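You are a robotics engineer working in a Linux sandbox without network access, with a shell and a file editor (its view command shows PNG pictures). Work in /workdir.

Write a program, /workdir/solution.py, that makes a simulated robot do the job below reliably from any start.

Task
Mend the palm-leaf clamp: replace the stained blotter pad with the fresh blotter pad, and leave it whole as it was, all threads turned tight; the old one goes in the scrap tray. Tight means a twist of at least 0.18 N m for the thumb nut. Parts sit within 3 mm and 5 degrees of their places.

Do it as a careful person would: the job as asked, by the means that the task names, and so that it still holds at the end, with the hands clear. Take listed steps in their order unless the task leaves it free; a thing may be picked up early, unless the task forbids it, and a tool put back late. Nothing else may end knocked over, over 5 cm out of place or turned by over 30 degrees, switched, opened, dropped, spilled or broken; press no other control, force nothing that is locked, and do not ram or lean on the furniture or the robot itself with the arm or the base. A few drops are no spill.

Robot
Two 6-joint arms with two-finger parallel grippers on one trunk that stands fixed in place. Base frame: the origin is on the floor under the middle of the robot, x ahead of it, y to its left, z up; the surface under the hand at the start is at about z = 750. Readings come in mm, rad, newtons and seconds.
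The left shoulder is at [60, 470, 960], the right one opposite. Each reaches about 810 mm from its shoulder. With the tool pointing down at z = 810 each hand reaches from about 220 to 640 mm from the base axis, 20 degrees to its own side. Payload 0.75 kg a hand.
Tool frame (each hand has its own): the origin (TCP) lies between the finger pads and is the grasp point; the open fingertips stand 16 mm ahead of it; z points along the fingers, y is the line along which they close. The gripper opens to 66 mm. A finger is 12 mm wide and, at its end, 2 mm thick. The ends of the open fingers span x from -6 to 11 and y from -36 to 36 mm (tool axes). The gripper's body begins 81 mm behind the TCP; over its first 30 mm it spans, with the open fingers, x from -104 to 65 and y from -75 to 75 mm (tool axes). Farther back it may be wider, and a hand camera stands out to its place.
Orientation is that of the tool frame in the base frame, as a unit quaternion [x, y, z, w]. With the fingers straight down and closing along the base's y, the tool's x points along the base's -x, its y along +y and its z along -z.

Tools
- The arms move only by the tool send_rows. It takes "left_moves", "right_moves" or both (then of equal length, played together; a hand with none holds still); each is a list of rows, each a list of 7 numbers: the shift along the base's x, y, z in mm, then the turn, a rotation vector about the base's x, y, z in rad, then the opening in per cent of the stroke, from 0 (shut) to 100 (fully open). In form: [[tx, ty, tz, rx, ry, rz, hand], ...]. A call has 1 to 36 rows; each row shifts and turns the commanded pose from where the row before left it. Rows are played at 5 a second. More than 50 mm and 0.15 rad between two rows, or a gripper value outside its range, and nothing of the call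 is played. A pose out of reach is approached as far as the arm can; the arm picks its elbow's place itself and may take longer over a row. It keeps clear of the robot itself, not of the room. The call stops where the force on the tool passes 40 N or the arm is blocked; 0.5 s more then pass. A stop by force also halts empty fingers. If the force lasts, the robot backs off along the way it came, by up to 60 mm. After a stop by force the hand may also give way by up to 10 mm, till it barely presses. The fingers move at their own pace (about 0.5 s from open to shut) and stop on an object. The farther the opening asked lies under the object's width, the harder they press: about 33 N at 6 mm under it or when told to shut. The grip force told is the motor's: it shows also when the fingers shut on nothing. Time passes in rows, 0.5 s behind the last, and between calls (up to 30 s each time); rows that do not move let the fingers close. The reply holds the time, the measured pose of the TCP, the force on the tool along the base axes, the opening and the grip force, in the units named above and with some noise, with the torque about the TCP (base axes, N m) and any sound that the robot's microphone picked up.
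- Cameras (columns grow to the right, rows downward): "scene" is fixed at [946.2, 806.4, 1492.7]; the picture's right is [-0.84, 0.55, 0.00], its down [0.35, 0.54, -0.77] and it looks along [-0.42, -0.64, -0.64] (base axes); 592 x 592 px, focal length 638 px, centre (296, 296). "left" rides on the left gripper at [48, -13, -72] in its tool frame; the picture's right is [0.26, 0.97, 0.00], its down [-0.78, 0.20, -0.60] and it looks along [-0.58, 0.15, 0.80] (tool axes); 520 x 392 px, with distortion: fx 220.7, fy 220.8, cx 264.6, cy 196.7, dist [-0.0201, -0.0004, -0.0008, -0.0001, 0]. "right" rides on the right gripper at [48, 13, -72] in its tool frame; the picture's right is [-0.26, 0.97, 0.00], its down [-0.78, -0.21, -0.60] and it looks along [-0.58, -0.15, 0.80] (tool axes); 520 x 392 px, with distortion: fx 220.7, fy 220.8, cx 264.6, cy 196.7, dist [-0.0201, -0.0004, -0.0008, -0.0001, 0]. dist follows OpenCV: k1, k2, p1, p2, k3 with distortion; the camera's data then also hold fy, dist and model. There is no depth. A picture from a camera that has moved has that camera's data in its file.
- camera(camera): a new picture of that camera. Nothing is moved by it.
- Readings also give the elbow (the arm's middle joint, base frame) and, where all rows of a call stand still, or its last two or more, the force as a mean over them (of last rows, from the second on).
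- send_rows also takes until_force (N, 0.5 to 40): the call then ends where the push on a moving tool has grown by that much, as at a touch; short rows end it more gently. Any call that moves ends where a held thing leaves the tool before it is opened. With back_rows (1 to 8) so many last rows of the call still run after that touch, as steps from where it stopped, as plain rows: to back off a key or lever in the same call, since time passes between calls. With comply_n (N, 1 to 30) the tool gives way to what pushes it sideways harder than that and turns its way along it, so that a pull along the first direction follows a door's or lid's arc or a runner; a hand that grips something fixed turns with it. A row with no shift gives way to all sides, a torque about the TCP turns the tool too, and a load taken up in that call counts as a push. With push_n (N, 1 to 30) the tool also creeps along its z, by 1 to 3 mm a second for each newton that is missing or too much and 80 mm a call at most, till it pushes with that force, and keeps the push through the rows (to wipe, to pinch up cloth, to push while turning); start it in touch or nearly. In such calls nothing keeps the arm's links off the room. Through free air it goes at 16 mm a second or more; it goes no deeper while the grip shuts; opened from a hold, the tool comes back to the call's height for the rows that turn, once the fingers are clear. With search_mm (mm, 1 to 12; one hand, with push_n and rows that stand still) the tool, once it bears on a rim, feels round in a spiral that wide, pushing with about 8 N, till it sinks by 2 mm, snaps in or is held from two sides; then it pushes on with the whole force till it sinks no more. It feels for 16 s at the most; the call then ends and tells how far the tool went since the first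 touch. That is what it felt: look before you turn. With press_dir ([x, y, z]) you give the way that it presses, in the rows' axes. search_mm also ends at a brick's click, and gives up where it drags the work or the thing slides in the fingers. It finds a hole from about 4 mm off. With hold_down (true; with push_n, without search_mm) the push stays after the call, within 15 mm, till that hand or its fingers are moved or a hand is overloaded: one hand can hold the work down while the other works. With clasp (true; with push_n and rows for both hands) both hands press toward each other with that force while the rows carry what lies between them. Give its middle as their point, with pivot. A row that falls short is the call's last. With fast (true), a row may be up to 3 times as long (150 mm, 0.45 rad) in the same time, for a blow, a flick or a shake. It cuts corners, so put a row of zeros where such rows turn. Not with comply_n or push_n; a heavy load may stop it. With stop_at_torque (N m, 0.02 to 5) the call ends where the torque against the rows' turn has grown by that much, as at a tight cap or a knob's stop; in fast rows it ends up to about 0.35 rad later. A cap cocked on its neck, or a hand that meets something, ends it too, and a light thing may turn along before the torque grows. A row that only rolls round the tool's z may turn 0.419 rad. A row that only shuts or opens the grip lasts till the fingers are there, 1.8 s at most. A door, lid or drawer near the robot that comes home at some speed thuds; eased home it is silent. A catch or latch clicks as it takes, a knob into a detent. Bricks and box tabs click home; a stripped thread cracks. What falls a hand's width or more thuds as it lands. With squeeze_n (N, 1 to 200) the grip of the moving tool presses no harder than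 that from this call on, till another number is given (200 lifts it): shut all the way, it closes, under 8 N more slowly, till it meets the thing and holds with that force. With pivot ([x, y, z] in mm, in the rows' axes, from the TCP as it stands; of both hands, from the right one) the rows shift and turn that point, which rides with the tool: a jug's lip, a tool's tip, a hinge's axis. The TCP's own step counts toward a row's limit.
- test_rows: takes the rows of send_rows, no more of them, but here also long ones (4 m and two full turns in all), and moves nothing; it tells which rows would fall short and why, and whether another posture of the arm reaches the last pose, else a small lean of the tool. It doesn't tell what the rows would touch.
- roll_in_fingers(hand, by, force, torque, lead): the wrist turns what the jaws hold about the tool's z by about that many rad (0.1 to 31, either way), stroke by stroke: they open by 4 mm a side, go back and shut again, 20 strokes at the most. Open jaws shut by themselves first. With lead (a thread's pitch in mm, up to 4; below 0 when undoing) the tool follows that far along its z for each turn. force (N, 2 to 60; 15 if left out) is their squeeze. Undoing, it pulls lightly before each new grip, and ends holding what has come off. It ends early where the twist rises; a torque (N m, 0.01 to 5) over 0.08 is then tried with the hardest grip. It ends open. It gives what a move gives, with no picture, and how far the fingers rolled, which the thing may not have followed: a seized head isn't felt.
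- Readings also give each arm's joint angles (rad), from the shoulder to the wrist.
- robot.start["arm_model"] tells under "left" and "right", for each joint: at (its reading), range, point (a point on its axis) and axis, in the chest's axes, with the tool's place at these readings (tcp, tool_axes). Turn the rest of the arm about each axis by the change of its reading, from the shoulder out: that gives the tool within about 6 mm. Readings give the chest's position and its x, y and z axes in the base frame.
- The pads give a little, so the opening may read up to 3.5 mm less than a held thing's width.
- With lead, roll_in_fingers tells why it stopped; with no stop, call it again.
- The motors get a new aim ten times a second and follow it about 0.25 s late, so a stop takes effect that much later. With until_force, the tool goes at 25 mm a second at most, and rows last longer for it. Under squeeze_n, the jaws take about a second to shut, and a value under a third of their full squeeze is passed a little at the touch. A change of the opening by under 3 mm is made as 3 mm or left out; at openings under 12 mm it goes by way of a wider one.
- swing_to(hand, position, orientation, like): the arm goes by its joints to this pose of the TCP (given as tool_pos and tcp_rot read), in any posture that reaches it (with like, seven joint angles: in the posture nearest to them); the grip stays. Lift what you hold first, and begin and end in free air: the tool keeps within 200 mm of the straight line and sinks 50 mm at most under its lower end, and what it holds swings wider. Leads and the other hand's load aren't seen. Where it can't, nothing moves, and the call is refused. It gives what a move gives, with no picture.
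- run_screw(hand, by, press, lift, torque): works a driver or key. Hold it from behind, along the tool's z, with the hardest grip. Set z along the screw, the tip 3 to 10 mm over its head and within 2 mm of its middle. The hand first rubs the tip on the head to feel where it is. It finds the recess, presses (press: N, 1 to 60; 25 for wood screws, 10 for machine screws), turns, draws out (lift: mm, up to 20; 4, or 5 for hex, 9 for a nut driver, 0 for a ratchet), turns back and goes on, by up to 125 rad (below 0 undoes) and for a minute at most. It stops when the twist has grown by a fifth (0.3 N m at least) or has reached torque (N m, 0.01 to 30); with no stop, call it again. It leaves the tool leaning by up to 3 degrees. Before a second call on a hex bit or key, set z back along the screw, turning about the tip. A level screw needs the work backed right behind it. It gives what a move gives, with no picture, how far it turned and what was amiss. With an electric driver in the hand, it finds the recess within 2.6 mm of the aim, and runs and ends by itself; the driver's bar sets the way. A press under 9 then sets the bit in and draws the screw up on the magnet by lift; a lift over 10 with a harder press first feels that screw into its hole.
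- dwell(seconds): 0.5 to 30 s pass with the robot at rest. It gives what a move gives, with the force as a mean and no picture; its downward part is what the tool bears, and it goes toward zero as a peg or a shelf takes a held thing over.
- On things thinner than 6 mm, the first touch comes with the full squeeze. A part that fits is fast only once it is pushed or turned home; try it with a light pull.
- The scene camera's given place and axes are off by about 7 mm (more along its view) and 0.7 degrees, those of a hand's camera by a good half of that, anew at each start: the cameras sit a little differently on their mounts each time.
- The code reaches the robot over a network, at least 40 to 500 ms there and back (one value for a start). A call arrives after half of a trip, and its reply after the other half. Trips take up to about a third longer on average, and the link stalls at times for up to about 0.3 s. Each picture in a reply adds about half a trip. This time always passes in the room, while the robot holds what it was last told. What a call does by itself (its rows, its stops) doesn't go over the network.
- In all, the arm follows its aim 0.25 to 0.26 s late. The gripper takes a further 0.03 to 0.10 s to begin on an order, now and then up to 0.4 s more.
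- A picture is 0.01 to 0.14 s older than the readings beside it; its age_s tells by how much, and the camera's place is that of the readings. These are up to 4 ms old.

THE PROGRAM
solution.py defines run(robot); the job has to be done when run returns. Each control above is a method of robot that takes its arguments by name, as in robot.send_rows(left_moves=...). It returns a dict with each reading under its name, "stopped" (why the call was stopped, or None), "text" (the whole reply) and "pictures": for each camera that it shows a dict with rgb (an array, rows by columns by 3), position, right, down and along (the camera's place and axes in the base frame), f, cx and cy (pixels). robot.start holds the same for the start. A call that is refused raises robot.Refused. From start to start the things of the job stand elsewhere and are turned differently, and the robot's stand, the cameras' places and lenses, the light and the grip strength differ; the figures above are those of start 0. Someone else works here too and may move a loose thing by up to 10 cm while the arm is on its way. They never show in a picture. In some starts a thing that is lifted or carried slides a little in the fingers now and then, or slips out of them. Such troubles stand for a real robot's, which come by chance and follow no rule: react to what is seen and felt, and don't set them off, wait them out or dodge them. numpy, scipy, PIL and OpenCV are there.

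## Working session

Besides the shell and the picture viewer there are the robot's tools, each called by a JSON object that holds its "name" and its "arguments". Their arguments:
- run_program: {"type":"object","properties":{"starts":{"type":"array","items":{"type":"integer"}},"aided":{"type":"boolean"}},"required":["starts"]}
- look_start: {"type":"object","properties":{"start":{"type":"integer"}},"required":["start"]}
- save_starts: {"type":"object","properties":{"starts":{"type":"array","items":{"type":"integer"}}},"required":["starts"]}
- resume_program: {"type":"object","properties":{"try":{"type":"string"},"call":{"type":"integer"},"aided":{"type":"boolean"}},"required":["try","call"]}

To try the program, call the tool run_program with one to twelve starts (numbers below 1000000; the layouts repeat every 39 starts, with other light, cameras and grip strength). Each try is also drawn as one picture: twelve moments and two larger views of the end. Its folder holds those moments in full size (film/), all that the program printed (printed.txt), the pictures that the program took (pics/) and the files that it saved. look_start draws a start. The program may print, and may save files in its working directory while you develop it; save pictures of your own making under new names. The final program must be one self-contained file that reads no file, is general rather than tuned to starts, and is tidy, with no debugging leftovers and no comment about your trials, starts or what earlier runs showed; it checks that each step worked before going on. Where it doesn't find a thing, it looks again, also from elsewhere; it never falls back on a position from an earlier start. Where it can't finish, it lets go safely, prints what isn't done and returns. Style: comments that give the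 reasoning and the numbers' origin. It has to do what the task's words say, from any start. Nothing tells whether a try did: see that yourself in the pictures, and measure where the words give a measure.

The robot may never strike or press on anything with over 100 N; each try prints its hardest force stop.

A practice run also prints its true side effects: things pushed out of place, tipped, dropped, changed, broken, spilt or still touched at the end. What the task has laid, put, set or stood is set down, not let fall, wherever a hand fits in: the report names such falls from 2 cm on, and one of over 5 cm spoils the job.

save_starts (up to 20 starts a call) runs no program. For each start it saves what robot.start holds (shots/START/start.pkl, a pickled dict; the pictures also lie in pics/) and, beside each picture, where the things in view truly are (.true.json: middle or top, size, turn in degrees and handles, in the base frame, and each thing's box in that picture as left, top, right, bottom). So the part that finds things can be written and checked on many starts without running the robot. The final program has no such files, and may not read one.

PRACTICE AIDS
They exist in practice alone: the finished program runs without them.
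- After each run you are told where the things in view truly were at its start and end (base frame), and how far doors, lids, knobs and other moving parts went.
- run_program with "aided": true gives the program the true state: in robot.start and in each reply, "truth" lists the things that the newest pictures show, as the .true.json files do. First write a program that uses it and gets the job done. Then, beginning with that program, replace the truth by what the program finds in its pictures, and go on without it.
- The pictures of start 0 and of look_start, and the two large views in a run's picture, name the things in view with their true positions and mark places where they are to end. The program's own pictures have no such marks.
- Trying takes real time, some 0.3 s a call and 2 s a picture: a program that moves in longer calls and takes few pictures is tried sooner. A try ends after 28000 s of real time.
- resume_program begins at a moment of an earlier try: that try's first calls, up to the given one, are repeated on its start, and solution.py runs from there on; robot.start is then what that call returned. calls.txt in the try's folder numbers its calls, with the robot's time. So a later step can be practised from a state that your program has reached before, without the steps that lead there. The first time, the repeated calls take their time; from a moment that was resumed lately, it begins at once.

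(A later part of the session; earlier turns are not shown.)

```bash
cd /workdir && cat dev/p1_geo.py dev/p3_arm.py
```

```text
"""Mend the palm-leaf clamp: swap its stained blotter pad for the fresh one.

The two thumb nuts come off, the plates above the stained pad go onto a pile, the
stained pad goes into the scrap tray, and the clamp is built up again round the
fresh pad.  What only the other arm can reach is passed on by way of the table.

Two things make this hard.  The hand is not where the motors say, so every grip
and every fit is aimed with the hand's own camera, by fitting the known shape of
the thing to the edges in the picture.  And the joints are soft and sticky, so the
commands are led by a model of sag and friction that is learnt as the arm moves.

Lengths are in mm and angles in rad; poses are 4 x 4 matrices in the base frame.
"""
import cv2
import numpy as np
from scipy.spatial.transform import Rotation

TABLE = 750.0

# The clamp: a bed with two posts, on which plates with two holes are stacked.
LENGTH = 250.0              # of every plate
BED = (290.0, 70.0, 15.0)
POST_AT = 65.0              # posts and holes lie this far either side of the middle
POST_TOP = 93.0             # over the table
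POST_RADIUS, POST_FLAT = 3.0, 2.2     # radii of a post and of its top within the chamfer
HOLE_RADIUS = 4.2
NUT_RADIUS, NUT_HEIGHT, BORE_RADIUS = 13.8, 16.0, 2.8
COLLAR_RADIUS, COLLAR_HEIGHT = 8.7, 6.0       # the nut is a disc on a collar
PITCH = 1.0                 # of the thread
THREAD_TURNS = 5.5          # from tight to free
TRAY = (290.0, 100.0, 22.0)
TRAY_FLOOR = 4.0

# The hand and the arm.
STROKE = 66.0               # the gripper's full opening
TIP = 16.6                  # the fingertips stand this far ahead of the TCP
WRIST = 199.7               # from the wrist's centre to the TCP
FULL_REACH = 596.0          # shoulder to wrist; at 606 the elbow is straight
EASY_REACH = 578.0          # beyond this the nearly straight arm is hard to steer
LEAST_REACH = 280.0         # at 257 the elbow folds no further
STAND = (160.0, TABLE + 83)     # the robot's own stand reaches so far forward and so high
UP = np.array([0.0, 0.0, 1.0])


class Mishap(Exception):
    """A step went wrong in a way that is worth another go."""


class Failure(Exception):
    """The job can't be finished."""


# ---------------------------------------------------------------- geometry

def rot(vector):
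    return cv2.Rodrigues(np.array(vector, float))[0]


def rotvec(R):
    return Rotation.from_matrix(R).as_rotvec()


def pose(R=np.eye(3), p=(0, 0, 0)):
    T = np.eye(4)
    T[:3, :3], T[:3, 3] = R, p
    return T


def inverse(T):
    return pose(T[:3, :3].T, -T[:3, :3].T @ T[:3, 3])


def apply(T, points):
    return np.asarray(points, float) @ T[:3, :3].T + T[:3, 3]


def twist(x):
    return pose(rot(x[3:]), x[:3])


def untwist(T):
    return np.r_[T[:3, 3], rotvec(T[:3, :3])]


def flat(x, y, z, yaw):
    return pose(rot(yaw * UP), (x, y, z))


def yaw_of(T):
    return np.arctan2(T[1, 0], T[0, 0])


def raised(T, height):
    return pose(p=height * UP) @ T


def turned(T, point, angle):
    """The pose turned about the vertical through the point."""
    R = rot(angle * UP)
    return pose(R, point - R @ point) @ T


def upright(T):
    return T[2, 2] < -0.9999


def between(A, B, share):
    turn = rotvec(B[:3, :3] @ A[:3, :3].T)
    return pose(rot(share * turn) @ A[:3, :3], A[:3, 3] + share * (B[:3, 3] - A[:3, 3]))


def apart(A, B):
    """Distance and angle between two poses."""
    return np.linalg.norm(A[:3, 3] - B[:3, 3]), np.linalg.norm(rotvec(A[:3, :3].T @ B[:3, :3]))


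def hand_pose(point, heading, lean=0.0, ahead=0.0):
    """The hand pointing down, its camera looking toward heading and its fingers leaning that
    way.  They close level, across the heading; point lies on their axis, ahead of the TCP."""
    R = rot(heading * UP) @ np.diag([-1.0, 1.0, -1.0]) @ rot([0, -lean, 0])
    return pose(R, point - ahead * R[:, 2])


def ramp(x, zero, one):
    return np.clip((x - zero) / (one - zero), 0, 1)


# ---------------------------------------------------------------- one arm

JOINTS = [0, 1, 3, 4, 5, 6]     # the third joint in the readings never moves
MATCHED = 0.72                  # the score of a true fit; one that has slid along a plate gets about 0.6
BLOCKED = 12.0                  # N upward; friction alone reads up to 5 on the way down
HELD_FAST = 10.0                # N downward; friction alone reads up to 8 on the way up

# Points on the open hand in the tool frame.  At five places along z, the rows give its back, its front
# (with the camera) and its outer side.
HAND_PROFILE = np.array([(-81, -104, 65, 75), (-70, -41, 65, 72), (-55, -30, 24, 66), (-25, -16, 18, 55), (TIP, -6, 11, 36)])
HAND = np.array([(x, y, z) for z in np.linspace(-81, TIP, 20)
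                 for back, front, outer in [[np.interp(z, HAND_PROFILE[:, 0], column) for column in HAND_PROFILE.T[1:]]]
                 for x in np.linspace(back, front, 9) for y in (-outer, -STROKE / 2, STROKE / 2, outer)])


def camera_pose(picture):
    axes = np.array([picture["right"], picture["down"], picture["along"]]).T
    return pose(Rotation.from_matrix(axes).as_matrix(), picture["position"])


class Lag:
    """What each joint lags behind its command: a sag, which changes with the hand's lever about the
    joint, and friction against its last motion.  A Kalman filter for each joint learns all three."""

    def __init__(self):
        self.numbers = np.array([[0.0, 0.018, 0.006, 0.0, 0.0, 0.0], np.zeros(6),
                                 [0.002, 0.013, 0.007, 0.0035, 0.005, 0.003]]).T
        self.doubt = np.array([np.diag([0.005, 0.02, 0.25 * friction]) ** 2 for friction in self.numbers[:, 2]])

    @staticmethod
    def terms(lever, drag):
        return np.c_[np.ones(6), lever, -drag]

    def at(self, lever, drag):
        return (self.numbers * self.terms(lever, drag)).sum(1)

    def blur(self, distance):
        """What the model leaves out changes by about 0.002 rad over 200 mm."""
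        self.doubt[:, 0, 0] += 0.002 ** 2 * (0.1 + distance / 200)

    def learn(self, lever, drag, miss, noise):
        terms = self.terms(lever, drag)
        spread = np.einsum("jab,jb->ja", self.doubt, terms)
        gain = spread / ((spread * terms).sum(1) + noise ** 2)[:, None]
        self.numbers += gain * np.clip(miss, -0.015, 0.015)[:, None]    # more is no friction, but a touch
        self.doubt -= gain[:, :, None] * spread[:, None, :]


class Arm:
    """Poses given to and by an arm are true ones: its readings, put right by what its camera saw."""

    def __init__(self, robot, name):
        self.robot, self.name = robot, name
        self.side = 1 if name == "left" else -1
        self.heading = -self.side * np.pi / 2       # its camera looks toward the other arm
        self.reply = start = robot.start
        model, chest = start["arm_model"][name], np.array(start["chest position"])
        axes = np.array(model["axis"])[JOINTS]
        self.axes = axes / np.linalg.norm(axes, axis=1)[:, None]
        self.points = np.array(model["point"])[JOINTS] + chest
        self.zero, self.ranges = np.array(model["at"])[JOINTS], np.array(model["range"])[JOINTS]
        self.home = pose(Rotation.from_matrix(np.array(model["tool_axes"]).T).as_matrix(), model["tcp"] + chest)
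        self.shoulder = self.points[1]
        self.given_mount = self.mount = inverse(self.home) @ camera_pose(start["pictures"][name])
        self.error = np.zeros(6)                    # true joint angles less the read ones
        self.doubt = np.eye(6) * 0.04 ** 2          # their covariance, and that of the pose self.watched
        self.watched = None
        self.looked_from = self.home
        self.lag = Lag()
        self.drag = np.zeros(6)                     # which way each joint last moved, -1 to 1
        self.command = self.home
        self.adrift = True                          # self.command is only roughly known
        self.opening = STROKE
        self.held, self.hold = None, None           # the thing in the fingers and its pose in the tool frame

    # ---- kinematics

    def forward(self, joints, jacobian=False):
        T, axes, points = np.eye(4), [], []
        for axis, point, angle in zip(self.axes, self.points, joints - self.zero):
            axes.append(T[:3, :3] @ axis)
            points.append(apply(T, point))
            R = rot(axis * angle)
            T = T @ pose(R, point - R @ point)
        T = T @ self.home
        if jacobian:
            return T, np.vstack([np.cross(axes, T[:3, 3] - np.array(points)).T, np.array(axes).T])
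        return T

    def lever(self, joints):
        """The hand's level distance from each joint's axis, beyond that at the start, in metres."""
        return (self.forward(joints, True)[1][2] - self.forward(self.zero, True)[1][2]) / 1000

    def stretch(self, T):
        return np.linalg.norm(T[:3, 3] - WRIST * T[:3, 2] - self.shoulder)

    def solve(self, T, joints, limit=FULL_REACH):
        """Joint angles near the given ones for the pose, which is drawn in if it lies too far out."""
        arm = T[:3, 3] - WRIST * T[:3, 2] - self.shoulder
        T = pose(p=arm * min(0.0, limit / np.linalg.norm(arm) - 1)) @ T
        for _ in range(40):
            now, J = self.forward(joints, True)
            step = np.linalg.solve(J, np.r_[T[:3, 3] - now[:3, 3], rotvec(T[:3, :3] @ now[:3, :3].T)])
            size = np.abs(step).max()
            joints = joints + step * min(1.0, 0.3 / (size + 1e-12))
            if size < 1e-5:
                break
        return joints

    def reaches(self, T):
        """Whether the arm can take the pose; the hand's roll has a full turn, and is left out."""
        if not LEAST_REACH - 15 < self.stretch(T) < FULL_REACH:
            return False
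        joints = self.path([T], np.inf, self.zero)[-1]
        return np.all((np.abs(joints - self.ranges.mean(1)) < np.ptp(self.ranges, axis=1) / 2 - 0.08)[:5])

    def leaning(self, point, heading, ahead, most=0.7, reach=EASY_REACH):
        """The most upright hand pose at the point that is in easy reach, or None."""
        for lean in np.arange(0, most + 1e-6, 0.002):
            T = hand_pose(point, heading, lean, ahead)
            if self.stretch(T) <= reach:
                return T
        return None

    # ---- readings

    def reading(self):
        turn = Rotation.from_quat(self.reply[self.name + "_tcp_rot"])
        return pose(turn.as_matrix(), self.reply[self.name + "_tool_pos"])

    def read_joints(self, T=None):
        """The joint readings are rounded to 0.6 mm at the hand, so they are refined from the pose."""
        rounded = np.array(self.reply[self.name + "_joint angles"])[JOINTS]
        return self.solve(self.reading() if T is None else T, rounded, np.inf)

    def joints(self):
        return self.read_joints() + self.error

    def tool(self):
        return self.forward(self.joints())

    def miss(self, T):
        """How far the hand is from the pose: to the side, and upward."""
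        x, y, z = self.tool()[:3, 3] - T[:3, 3]
        return np.hypot(x, y), z

    def gap(self):
        return self.reply[self.name + "_finger_gap"]

    def push(self):
        return self.reply[self.name + "_ft_force"][2]

    def torque(self):
        return self.reply[self.name + "_moment"][2]

    def held_pose(self):
        return self.tool() @ self.hold

    def grips(self, thing):
        return thing.narrowest() - 4.5 < self.gap() < thing.width + 2       # the pads give up to 3.5 mm

    # ---- motion

    def send(self, poses, **options):
        """Play commanded poses, one row each unless a row would be too long."""
        rows = []
        for T in poses:
            shift, turn = T[:3, 3] - self.command[:3, 3], rotvec(T[:3, :3] @ self.command[:3, :3].T)
            rolls = np.linalg.norm(shift) < 1.0 and np.linalg.norm(np.cross(turn, T[:3, 2])) < 0.005
            count = int(max(np.linalg.norm(shift) / 48, np.linalg.norm(turn) / (0.41 if rolls else 0.145))) + 1
            # The robot plays a row to 0.1 mm and 0.01 degrees, so the command is tracked in those steps.
            shift, turn = np.round(shift / count, 1), np.radians(np.round(np.degrees(turn / count), 2))
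            rows += [[*shift.tolist(), *turn.tolist(), 100 * self.opening / STROKE]] * count
            self.command = pose(rot(count * turn) @ self.command[:3, :3], self.command[:3, 3] + count * shift)
        for first in range(0, len(rows), 36):
            self.reply = self.robot.send_rows(**{self.name + "_moves": rows[first:first + 36]}, **options)
            if self.reply["stopped"]:
                self.command, self.adrift = self.reading(), True
                raise Mishap(f"the {self.name} arm was stopped ({self.reply['stopped']})")

    def lead(self, joints, drag):
        """The command under which the joints come to rest at these true angles."""
        return self.forward(joints - self.error - self.lag.at(self.lever(joints), drag))

    def follow(self, path, noise=None, settle=False):
        """Go through true joint angles.  With a noise, the way should be free, and the miss at the end
        is learnt from.  To settle, the lead for friction is taken out again, or the joints creep on."""
        start, last, run, poses = self.tool(), self.joints(), np.zeros(6), []
        for joints in path:
            step, last = joints - last, joints
            run = np.where(step * run >= 0, run + step, step)
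            self.drag = np.clip(self.drag + step / 0.002, -1, 1)
            poses.append(self.lead(joints, self.drag))
        self.send(poses + [poses[-1], self.lead(last, 0.3 * self.drag)] * settle)
        self.lag.blur(apart(start, self.tool())[0])
        if noise and self.push() > BLOCKED:
            raise Mishap(f"something is in the way of the {self.name} hand")
        if noise and not self.adrift:
            if apart(self.forward(last), self.tool())[0] > 13:      # friction makes up to 8 mm
                self.lag, self.adrift = Lag(), True
                raise Mishap(f"the {self.name} hand doesn't get where it is sent")
            # A joint that went under 0.009 rad one way may still be stuck.
            self.lag.learn(self.lever(last), self.drag, self.joints() - last, np.where(np.abs(run) > 0.009, noise, 1))
        if settle:
            self.drag *= 0.3

    def path(self, poses, step, joints):
        """Joint angles along straight lines from the given ones through the poses."""
        path, A = [], self.forward(joints)
        for B in poses:
            distance, angle = apart(A, B)
            count = int(max(distance / step, angle / 0.125)) + 1
            for k in range(1, count + 1):
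                joints = self.solve(between(A, B, k / count), joints)
                path.append(joints)
            A = B
        return path

    def move(self, *poses, step=30.0, touch=False):
        self.follow(self.path(poses, step, self.joints()), None if touch else 0.005)

    def rise(self, height, step=10.0, touch=False):
        self.move(raised(self.tool(), height), step=step, touch=touch)

    def come_down(self, T, further=0.0, touch=False):
        """Back off upward, come down to the pose and go further down without a halt.  Every joint
        arrives from the same side each time, so the miss repeats, to 0.002 rad, and can be learnt away."""
        joints = self.solve(T, self.joints())
        rate = np.linalg.solve(self.forward(joints, True)[1], [0, 0, -1.0, 0, 0, 0])
        way = np.where(np.abs(rate) > 4e-4, np.sign(rate), 1.0)
        back = way * np.maximum(12 * np.abs(rate), [0.008, 0.014, 0.014, 0.012, 0.012, 0.012])
        path = [joints - share * back for share in (1.3, 1.3, 1.3, 1.0, 0.7, 0.45, 0.2, 0.0)]
        if further:
            path += self.path([raised(T, -further)], 3.0, joints)
        self.follow(path, None if touch else 0.002, settle=True)

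    def aim(self, T, within):
        """Come down to the pose until the arm hits it."""
        for _ in range(5):
            self.come_down(T)
            aside, above = self.miss(T)
            if aside < within and abs(above) < 1.5:
                break

    def sweep(self, poses):
        """Turn on the spot, from the first pose through the others.  Joints that have nothing to do in
        this are left in the middle of their friction, where they neither creep nor push the work."""
        joints, commands = self.solve(poses[0], self.joints()), []
        for T in poses[1:]:
            before, joints = joints, self.solve(T, joints)
            self.drag = np.sign(joints - before) * (np.abs(joints - before) > 5e-4)
            commands.append(self.lead(joints, self.drag))
        self.send(commands)

    def wipe(self, shift):
        """From just over a thing, press on it and pull it along.  The robot itself keeps up the push,
        and so changes the command's height."""
        start, height = self.command, self.reading()[2, 3]
        self.adrift = True
        self.send([start] * 8 + [pose(p=share * shift) @ start for share in np.linspace(0, 1, 25)],
                  push_n=4, press_dir=[0, 0, -1])
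        self.command = raised(self.command, self.reading()[2, 3] - height)

    def slide(self, shift):
        """Lead the soft arm ever further, till it has drawn what it grips over the table by the shift."""
        start, lead = self.tool(), np.zeros(3)
        for _ in range(10):
            rest = shift - (self.tool() - start)[:3, 3] * (1, 1, 0)
            if rest @ shift < 0.2 * np.linalg.norm(shift):
                break
            lead += rest * 2.5 / max(np.linalg.norm(rest), 1.5)
            self.move(pose(p=lead) @ start, touch=True)

    def relax(self):
        """Stop pressing, and stay."""
        self.drag *= 0.3
        self.send([self.lead(self.joints(), self.drag)])

    def swing(self, T):
        """Only a swing, which needs free air, sets the commanded pose to a known one."""
        joints = self.solve(T, self.joints())
        T = self.lead(joints, np.zeros(6))
        self.reply = self.robot.swing_to(hand=self.name, position=T[:3, 3].tolist(),
                                         orientation=Rotation.from_matrix(T[:3, :3]).as_quat().tolist(),
                                         like=np.insert(joints - self.error, 2, 0.0).tolist())
        if self.reply["stopped"]:
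            self.command = self.reading()
            raise Mishap(f"the {self.name} arm was stopped ({self.reply['stopped']})")
        self.command, self.adrift = T, False

    def fingers(self, opening):
        self.opening = float(np.clip(opening, 0, STROKE))
        self.send([self.command])

    def grip(self, thing):
        """Shut on the thing with the full force, which comes 6 mm under its width."""
        self.fingers(thing.narrowest() - 11)
        if not self.grips(thing):
            raise Mishap(f"the fingers shut to {self.gap():.1f} mm instead of on the {thing.name}")

    def release(self, thing):
        """Open only a little while the fingers are down among other things."""
        self.relax()
        self.fingers(thing.width + 22)
        self.held = None

    def withdraw(self):
        self.rise(45)
        if self.opening < STROKE:
            self.fingers(STROKE)

    # ---- sight

    def view(self, picture=None):
        picture = picture or self.robot.camera(camera=self.name)["pictures"][self.name]
        view = View(picture, self.read_joints(camera_pose(picture) @ inverse(self.given_mount)), self.gap())
        for side in (-1, 1):
            view.cover(apply(inverse(self.mount), (FINGER_HULL + (0, view.gap / 2, 0)) * (1, side, 1)))
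        return view

    def camera(self, view):
        return self.forward(view.joints + self.error) @ self.mount

    def expect(self, thing, view, still):
        """The covariance of the joint errors and of the thing's pose, before it is looked for."""
        doubt = np.zeros((12, 12))
        doubt[:6, :6] = self.doubt[:6, :6]
        height = 25 if thing.askew else 4.0 if isinstance(thing, Nut) else 0.1      # a nut's height on its thread is open
        tilt = 0.2 if thing.askew else 0.001
        doubt[6:, 6:] = np.diag([20, 20, height, tilt, tilt, 0.2]) ** 2
        if still and self.watched is thing.pose:
            doubt = self.doubt.copy()
        elif still:     # the other arm saw it, and this one takes over that arm's measure of the table
            doubt[6:, 6:] = np.diag([2, 2, 0.1, 0.001, 0.001, 0.01]) ** 2
        # The errors change with the posture, by about 0.001 rad over 100 mm or a quarter turn.
        distance, angle = apart(self.forward(view.joints), self.looked_from)
        doubt[:6, :6] += np.eye(6) * 0.001 ** 2 * (0.2 + distance / 100 + angle / 1.5)
        return doubt

    def locate(self, thing, radius=15.0, turn=0.12, still=False, view=None, around=None):
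        """Look for the thing within the radius of where it was.  That it lies flat at a known
        height also tells how the hand truly stands, and if it has lain still since it was
        last seen, so does its shift in the picture: a Kalman filter on joint errors and pose."""
        view = view or self.view()
        if self.held:
            view.cover(apply(inverse(self.mount) @ self.hold, self.held.hull()))
        if thing.askew and thing.twin:
            view.cover(apply(inverse(self.camera(view)) @ thing.twin.pose, thing.twin.hull()))
        prior = np.linalg.inv(self.expect(thing, view, still))
        count = 0 if isinstance(thing, Nut) else int(turn / 0.06)
        yaws = (np.pi / 2 if thing.pose is None else yaw_of(thing.pose)) + 0.06 * np.arange(-count, count + 1)
        around = thing.pose[:2, 3] if around is None else around
        patches = []
        for rest in TABLE + np.array([0, 30, 60, 90]) if thing.askew else [thing.rest]:
            patches += candidates(view, self.camera(view), thing, rest, around, radius, yaws)
        guesses = [guess for _, guess in sorted(patches, key=lambda patch: -patch[0])[:4]]
        if thing.askew:
            guesses = [thing.pose] + [guess @ attitude for guess in guesses for attitude in thing.attitudes()]
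        elif thing.pose is not None:        # a mostly hidden thing gives no patch
            guesses.append(thing.pose)
        sightings = []
        for guess in guesses:
            origin = thing.pose if still else guess

            def place(x):
                return inverse(self.forward(view.joints + self.error + x[:6]) @ self.mount) @ origin @ twist(x[6:])

            x = np.r_[np.zeros(6), untwist(inverse(origin) @ guess)]
            expected = None if thing.pose is None or thing.askew else np.r_[x[:6], untwist(inverse(origin) @ thing.pose)]
            x, information, score = match(view, thing, place, x, prior, expected)
            T = origin @ twist(x[6:])
            twin = thing.twin and np.all(np.abs(thing.twin.pose[:3, 3] - T[:3, 3]) < (20, 20, 7))
            if score > MATCHED and x @ prior @ x < 200 and T[2, 3] > TABLE - 12 and not twin:
                # Upside down, a nut shows all the edges of an upright one, and more.
                sightings.append((score + 0.06 * (T[2, 2] < -0.9), T, x[:6], information))
                # With height and tilt open a fair fit may be a false one, unless it bears out the last.
                if not thing.askew or guess is thing.pose and score > 0.9 and radius < 20:
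                    break
        if sightings:
            _, T, error, information = max(sightings, key=lambda sighting: sighting[0])
            thing.pose = T if T[2, 2] < np.cos(0.05) else flat(*T[:3, 3], yaw_of(T))
            self.error = self.error + error
            self.doubt, self.watched = np.linalg.inv(information), thing.pose
            self.looked_from = self.forward(view.joints)
        return bool(sightings)

    def check_hold(self):
        """See how the held thing sits in the fingers: it may slide in them, and pitch about the pads.
        Tells whether it was made out."""
        thing = self.held
        if not self.grips(thing):
            raise Mishap(f"the {thing.name} has left the fingers")
        nut = isinstance(thing, Nut)
        prior = np.diag(1 / np.array([6, 6, 2, 0.02, 0.02, 0.001] if nut else [10, 1.5, 3, 0.02, 0.08, 0.015]) ** 2)
        view, pads, fits = self.view(), pose(self.hold[:3, :3], (0, 0, TIP - 4)), []
        for pitch in (0, -0.12, 0.12, -0.25, 0.25):
            def hold(x):
                return pads @ twist(x + (0, 0, 0, 0, pitch, 0)) @ inverse(pads) @ self.hold

            x, _, score = match(view, thing, lambda x: inverse(self.mount) @ hold(x), np.zeros(6), prior, np.zeros(6))
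            fits.append((score - 0.2 * abs(pitch), hold(x)))
            if fits[-1][0] > 0.88:
                break
        score, best = max(fits, key=lambda f: f[0])
        if score > MATCHED:
            self.hold = best
        return score > MATCHED
```

```bash
cd /workdir && sed -n 245,482p dev/p4_job.py
```

```text
            near = attempt > 0 and arm.miss(hover())[0] < 15 and apart(arm.tool(), hover())[1] < 0.2
            if near:
                arm.aim(hover(), within)
            else:
                self.travel(arm, raised(hover(), 45))
            self.see(arm, thing)
            aside, above = arm.miss(hover())
            if near and aside < 2 * within and abs(above) < 2.5:
                return
        raise Mishap(f"the hand doesn't come to rest over the {thing.name}")

    # ---- carrying

    def strike_off(self, thing):
        for group in (self.clamp.plates, self.clamp.nuts, self.loose, self.pile):
            if thing in group:
                group.remove(thing)

    def lift(self, arm, thing):
        self.strike_off(thing)
        arm.held, arm.hold = thing, inverse(arm.tool()) @ thing.pose
        arm.hold[1, 3] = 0.0        # the fingers centre it
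        arm.rise(max(15, self.clearance(arm, arm.tool()) - arm.tool()[2, 3]), 5.0, touch=True)
        arm.check_hold()

    def placing(self, arm, P):
        """The hand's pose that puts what it holds at P; a plate, which way round suits the arm."""
        turns = (0, np.pi) if isinstance(arm.held, Plate) else (0,)
        return max([P @ flat(0, 0, 0, turn) @ inverse(arm.hold) for turn in turns], key=lambda T: arm.side * T[1, 0])

    def set_down(self, arm, P, mark=None):
        """Lay the held thing at P, or at P in the frame of a mark that is looked at on the way."""
        thing, gap = arm.held, mark.height + 3 if mark else 12.0

        def place():
            return P if mark is None else mark.pose @ P

        def hover():
            return raised(self.placing(arm, place()), gap)

        if mark:    # from straight above the load would hide it
            self.travel(arm, pose(p=(-100, 0, 15)) @ hover())
            self.see(arm, mark)
        self.travel(arm, raised(hover(), 15))
        arm.check_hold()
        arm.aim(hover(), 2.0)
        if mark:
            self.see(arm, mark)
        arm.come_down(hover(), gap + 1.5, touch=True)
        thing.rest, thing.pose = place()[2, 3], arm.held_pose()
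        if thing.pose[2, 3] > thing.rest + 6:
            raise Mishap(f"the {thing.name} doesn't get down")
        arm.release(thing)
        thing.askew &= isinstance(thing, Nut)       # a nut may topple, and has yet to be seen upright
        if not thing.askew:
            thing.pose = flat(*thing.pose[:2, 3], thing.rest, yaw_of(thing.pose))
        self.loose.append(thing)
        arm.withdraw()
        self.see(arm, thing)

    def put_aside(self, arm):
        """Lay the held thing on a free spot; a nut as nearly upright as the hand can lean."""
        thing = arm.held
        if isinstance(thing, Plate):
            return self.set_down(arm, self.free_spot(thing, (-170, -45 * arm.side - self.clamp.pose[1, 3]), [arm]))
        spot = (self.nut_spot if arm.held_pose()[2, 2] > 0.95 else self.tipping_spot)(arm, thing)
        lean = np.clip(np.arctan2(-arm.hold[0, 2], -arm.hold[2, 2]), *LEANS)
        P = hand_pose(np.zeros(3), arm.heading, lean) @ arm.hold
        P[:3, 3] += spot[:3, 3] - (*apply(P, 8 * UP)[:2], thing.foot(P))
        self.set_down(arm, P)

    # ---- plates

    def plate_grasp(self, arm, plate, P, ways=GRASPS):
        """Where the hand takes the plate if it lies at P, or None if there is no way to.  The fingertips
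        stay well over what the plate lies on; leaning, their corner dips by 7 mm x sine."""
        heading = yaw_of(P) + np.pi * np.round((0.85 * arm.heading - yaw_of(P)) / np.pi)
        for offset, most, reach in ways:
            point = P[:3, 3] - offset * np.array([np.cos(heading), np.sin(heading), 0])
            G = arm.leaning(point + 0.4 * plate.height * UP, heading, TIP, most, reach)
            if G is not None and P[2, 2] > 0.7:
                G = P @ inverse(flat(*P[:3, 3], yaw_of(P))) @ raised(G, 7 * np.hypot(*G[:2, 2]))
                if P[2, 3] > TABLE + POST_TOP or plate in self.clamp.plates or self.has_room(arm, G, plate):
                    return G
        return None

    def pull_clear(self, arm, plate, lead):
        """Where the fingers can't get round a plate, they press on it and pull it away from the clamp,
        by as much as they need and the soft arm's lead.  The hand turns its narrow side to the clamp
        and leans away from it."""
        heading = (yaw_of(plate.pose) % np.pi) - np.pi / 2
        away = np.array([np.cos(heading), np.sin(heading), 0])
        away *= np.sign(away @ (plate.middle() - self.clamp.pose[:3, 3]))

        def hover():
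            sine, cosine = np.abs(plate.pose[2, 1:3]) + 1e-6
            point = plate.middle() + (min(plate.width / sine, plate.height / cosine) / 2 + 8) * UP
            for turn, lean in [(0, 0.25), (0, 0.45), (0, 0.0), (2 * arm.heading, 0.0), (2 * arm.heading, 0.25)]:
                G = hand_pose(point, heading + turn, lean, TIP)
                if self.has_room(arm, G, plate):
                    return G
            raise Mishap(f"the hand can't get at the {plate.name}")

        def frees(way):
            P = flat(*(plate.middle() + way * away)[:2], TABLE, yaw_of(plate.pose))
            return self.plate_grasp(arm, plate, P) is not None

        self.close_in(arm, plate, hover, 3.0)
        way = next(filter(frees, [5, 10, 15, 20, 25, 30, 40, -10, -20, 50, 60, -35]), 30)
        arm.wipe((way + np.sign(way) * lead) * away)
        arm.rise(60, touch=True)
        self.find_again(plate)

    def take_plate(self, arm, plate):
        gap = 0.6 * plate.height + 4.5      # hovering so, the fingertips are 4.5 mm over the plate

        def grasp():
            self.clamp.place_parts()
            G = self.plate_grasp(arm, plate, plate.pose)
            if G is None:
                raise Mishap(f"the {arm.name} hand can't get round the {plate.name}")
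            return G

        for lead in (20, 20, 30, 30):
            if plate in self.loose and self.plate_grasp(arm, plate, plate.pose) is None:
                self.pull_clear(arm, plate, lead)
        self.close_in(arm, self.clamp if plate in self.clamp.plates else plate, lambda: raised(grasp(), gap), 1.0)
        # Too deep, the fingers would take the plate below as well; they may still sink as they shut.
        margin = 0.4 * plate.height - 2
        for _ in range(5):
            arm.come_down(raised(grasp(), gap), gap)
            aside, above = arm.miss(grasp())
            if aside < 2.5 and abs(above) < margin:
                arm.grip(plate)
                if arm.miss(grasp())[1] > -margin - 0.3:
                    return self.lift(arm, plate)
                arm.fingers(STROKE)
        raise Mishap(f"the fingers don't come to rest beside the {plate.name}")

    def bring_near(self, arm, plate):
        """A plate that this arm can't take in the best way is first laid where it can."""
        if self.plate_grasp(arm, plate, plate.pose, GRASPS[:1]) is None:
            helper = self.nearest(plate.pose[:3, 3])
            self.take_plate(helper, plate)
            self.set_down(helper, self.passing_spot(plate))

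    def sight_posts(self, arm, hover):
        """What the hand holds hides the posts, so they are sighted beforehand, from the very pose in
        which it will be put on.  Gives the arm's joint errors as they are there."""
        last = None
        for attempt in range(6):
            if attempt == 0 or arm.miss(hover())[0] > 15:
                self.travel(arm, raised(hover(), 30))
            else:
                arm.move(raised(hover(), 8), hover(), step=8.0)
            view = arm.view()
            if not arm.locate(self.clamp, view=view):
                self.see(arm, self.clamp)
                continue
            self.clamp.pose = on_posts(view, arm.camera(view), self.clamp)
            read = arm.forward(view.joints) @ inverse(arm.forward(view.joints + arm.error)) @ self.clamp.pose
            posts = apply(read, [(x, 0, POST_TOP) for x in self.clamp.bare_posts()])
            if last is not None and np.abs(posts - last)[:, :2].max() < 1.0:
                return arm.error.copy()
            last = posts
        raise Mishap("the posts aren't seen clearly")

    def holes_height(self, arm):
        """Look at the held plate: how high its underside is at the higher of its holes, over the table."""
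        arm.check_hold()
        return apply(inverse(self.clamp.pose) @ arm.held_pose(), [(-POST_AT, 0, 0), (POST_AT, 0, 0)])[:, 2].max()

    def put_on_posts(self, arm, plate):
        """Come down from just over the posts; the plate's height then tells whether they have gone in.
        A post that rubs tips the plate in the fingers till it wedges, so it is levelled stage by stage."""
        def target(height, offset=(0, 0)):
            return self.placing(arm, self.clamp.at(*offset, height))

        seat = self.clamp.top()
        self.travel(arm, target(POST_TOP + 15))
        for offset in AIMS:
            if not arm.check_hold():
                raise Mishap(f"the {plate.name} isn't made out in the fingers")
            arm.aim(target(POST_TOP + 5, offset), 0.8)
            arm.come_down(target(POST_TOP + 5, offset), 11.0, touch=True)
            before, height = POST_TOP - 0.5, self.holes_height(arm)
            while seat + 2.5 < height < before - 2:
                arm.move(target(max(height - 13, seat - 2), offset), step=4.0, touch=True)
                before, height = height, self.holes_height(arm)
            if height < seat + 4:
                break
            arm.rise(POST_TOP + 18 - height, 5.0, touch=True)
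        else:
            raise Mishap(f"the {plate.name} doesn't go onto the posts")
        arm.release(plate)
        self.clamp.plates.append(plate)
        self.clamp.place_parts()
        arm.withdraw()
        if not arm.locate(self.clamp):
            self.lost = plate
            raise Mishap(f"the {plate.name} isn't seen in its place")

    # ---- nuts

    def turning(self, arm, nut):
        """The two headings between which the hand turns the nut, lower one first, and its lean.
        Upright it rolls by half turns.  At a far post it leans outward, which holds for a quarter turn."""
        point = self.clamp.at(nut.post, 0, POST_TOP + NUT_HEIGHT)[:3, 3]
        if arm.leaning(point, arm.heading, NUT_DEPTH, 0.0) is not None:
            return arm.heading - np.pi / 2, arm.heading + np.pi / 2, 0.0
        outward = np.arctan2(*(point - arm.shoulder)[1::-1])
        T = arm.leaning(point, outward + np.pi / 4, NUT_DEPTH, 0.6, EASY_REACH + 4)
        if T is None:
            raise Failure(f"the {nut.name} is out of reach")
        return outward - np.pi / 4, outward + np.pi / 4, np.arccos(-T[2, 2])

    @staticmethod
    def nut_grasp(P, heading, lean):
        """The hand on the middle of the disc of a nut at P; the fingertips stay 3 mm over what that lies on."""
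        point = apply(P, (NUT_HEIGHT + COLLAR_HEIGHT) / 2 * UP)
        point[2] = max(point[2], Nut.foot(P) + 8.5) + 6 * abs(np.sin(lean))
        return hand_pose(point, heading, lean, NUT_DEPTH)

    def turn(self, arm, T, P, angle):
        """Turn the hand from the pose T about the axis of a nut at P."""
        count = int(abs(angle) / (0.4 if upright(T) else 0.13)) + 1
        arm.sweep([turned(T, P[:3, 3], a) for a in np.linspace(0, angle, count + 1)])

    def grip_nut(self, arm, nut, heading, lean):
        """With the open fingers beside the nut: a grip off its axis would drag the clamp about."""
        for _ in range(7):
            self.see(arm, nut)
            G = self.nut_grasp(nut.pose, heading, lean)
            aside, above = arm.miss(G)
            if aside < 1.3 and abs(above) < 2.8:
                return arm.grip(nut)
            if aside > 9:
                break
```

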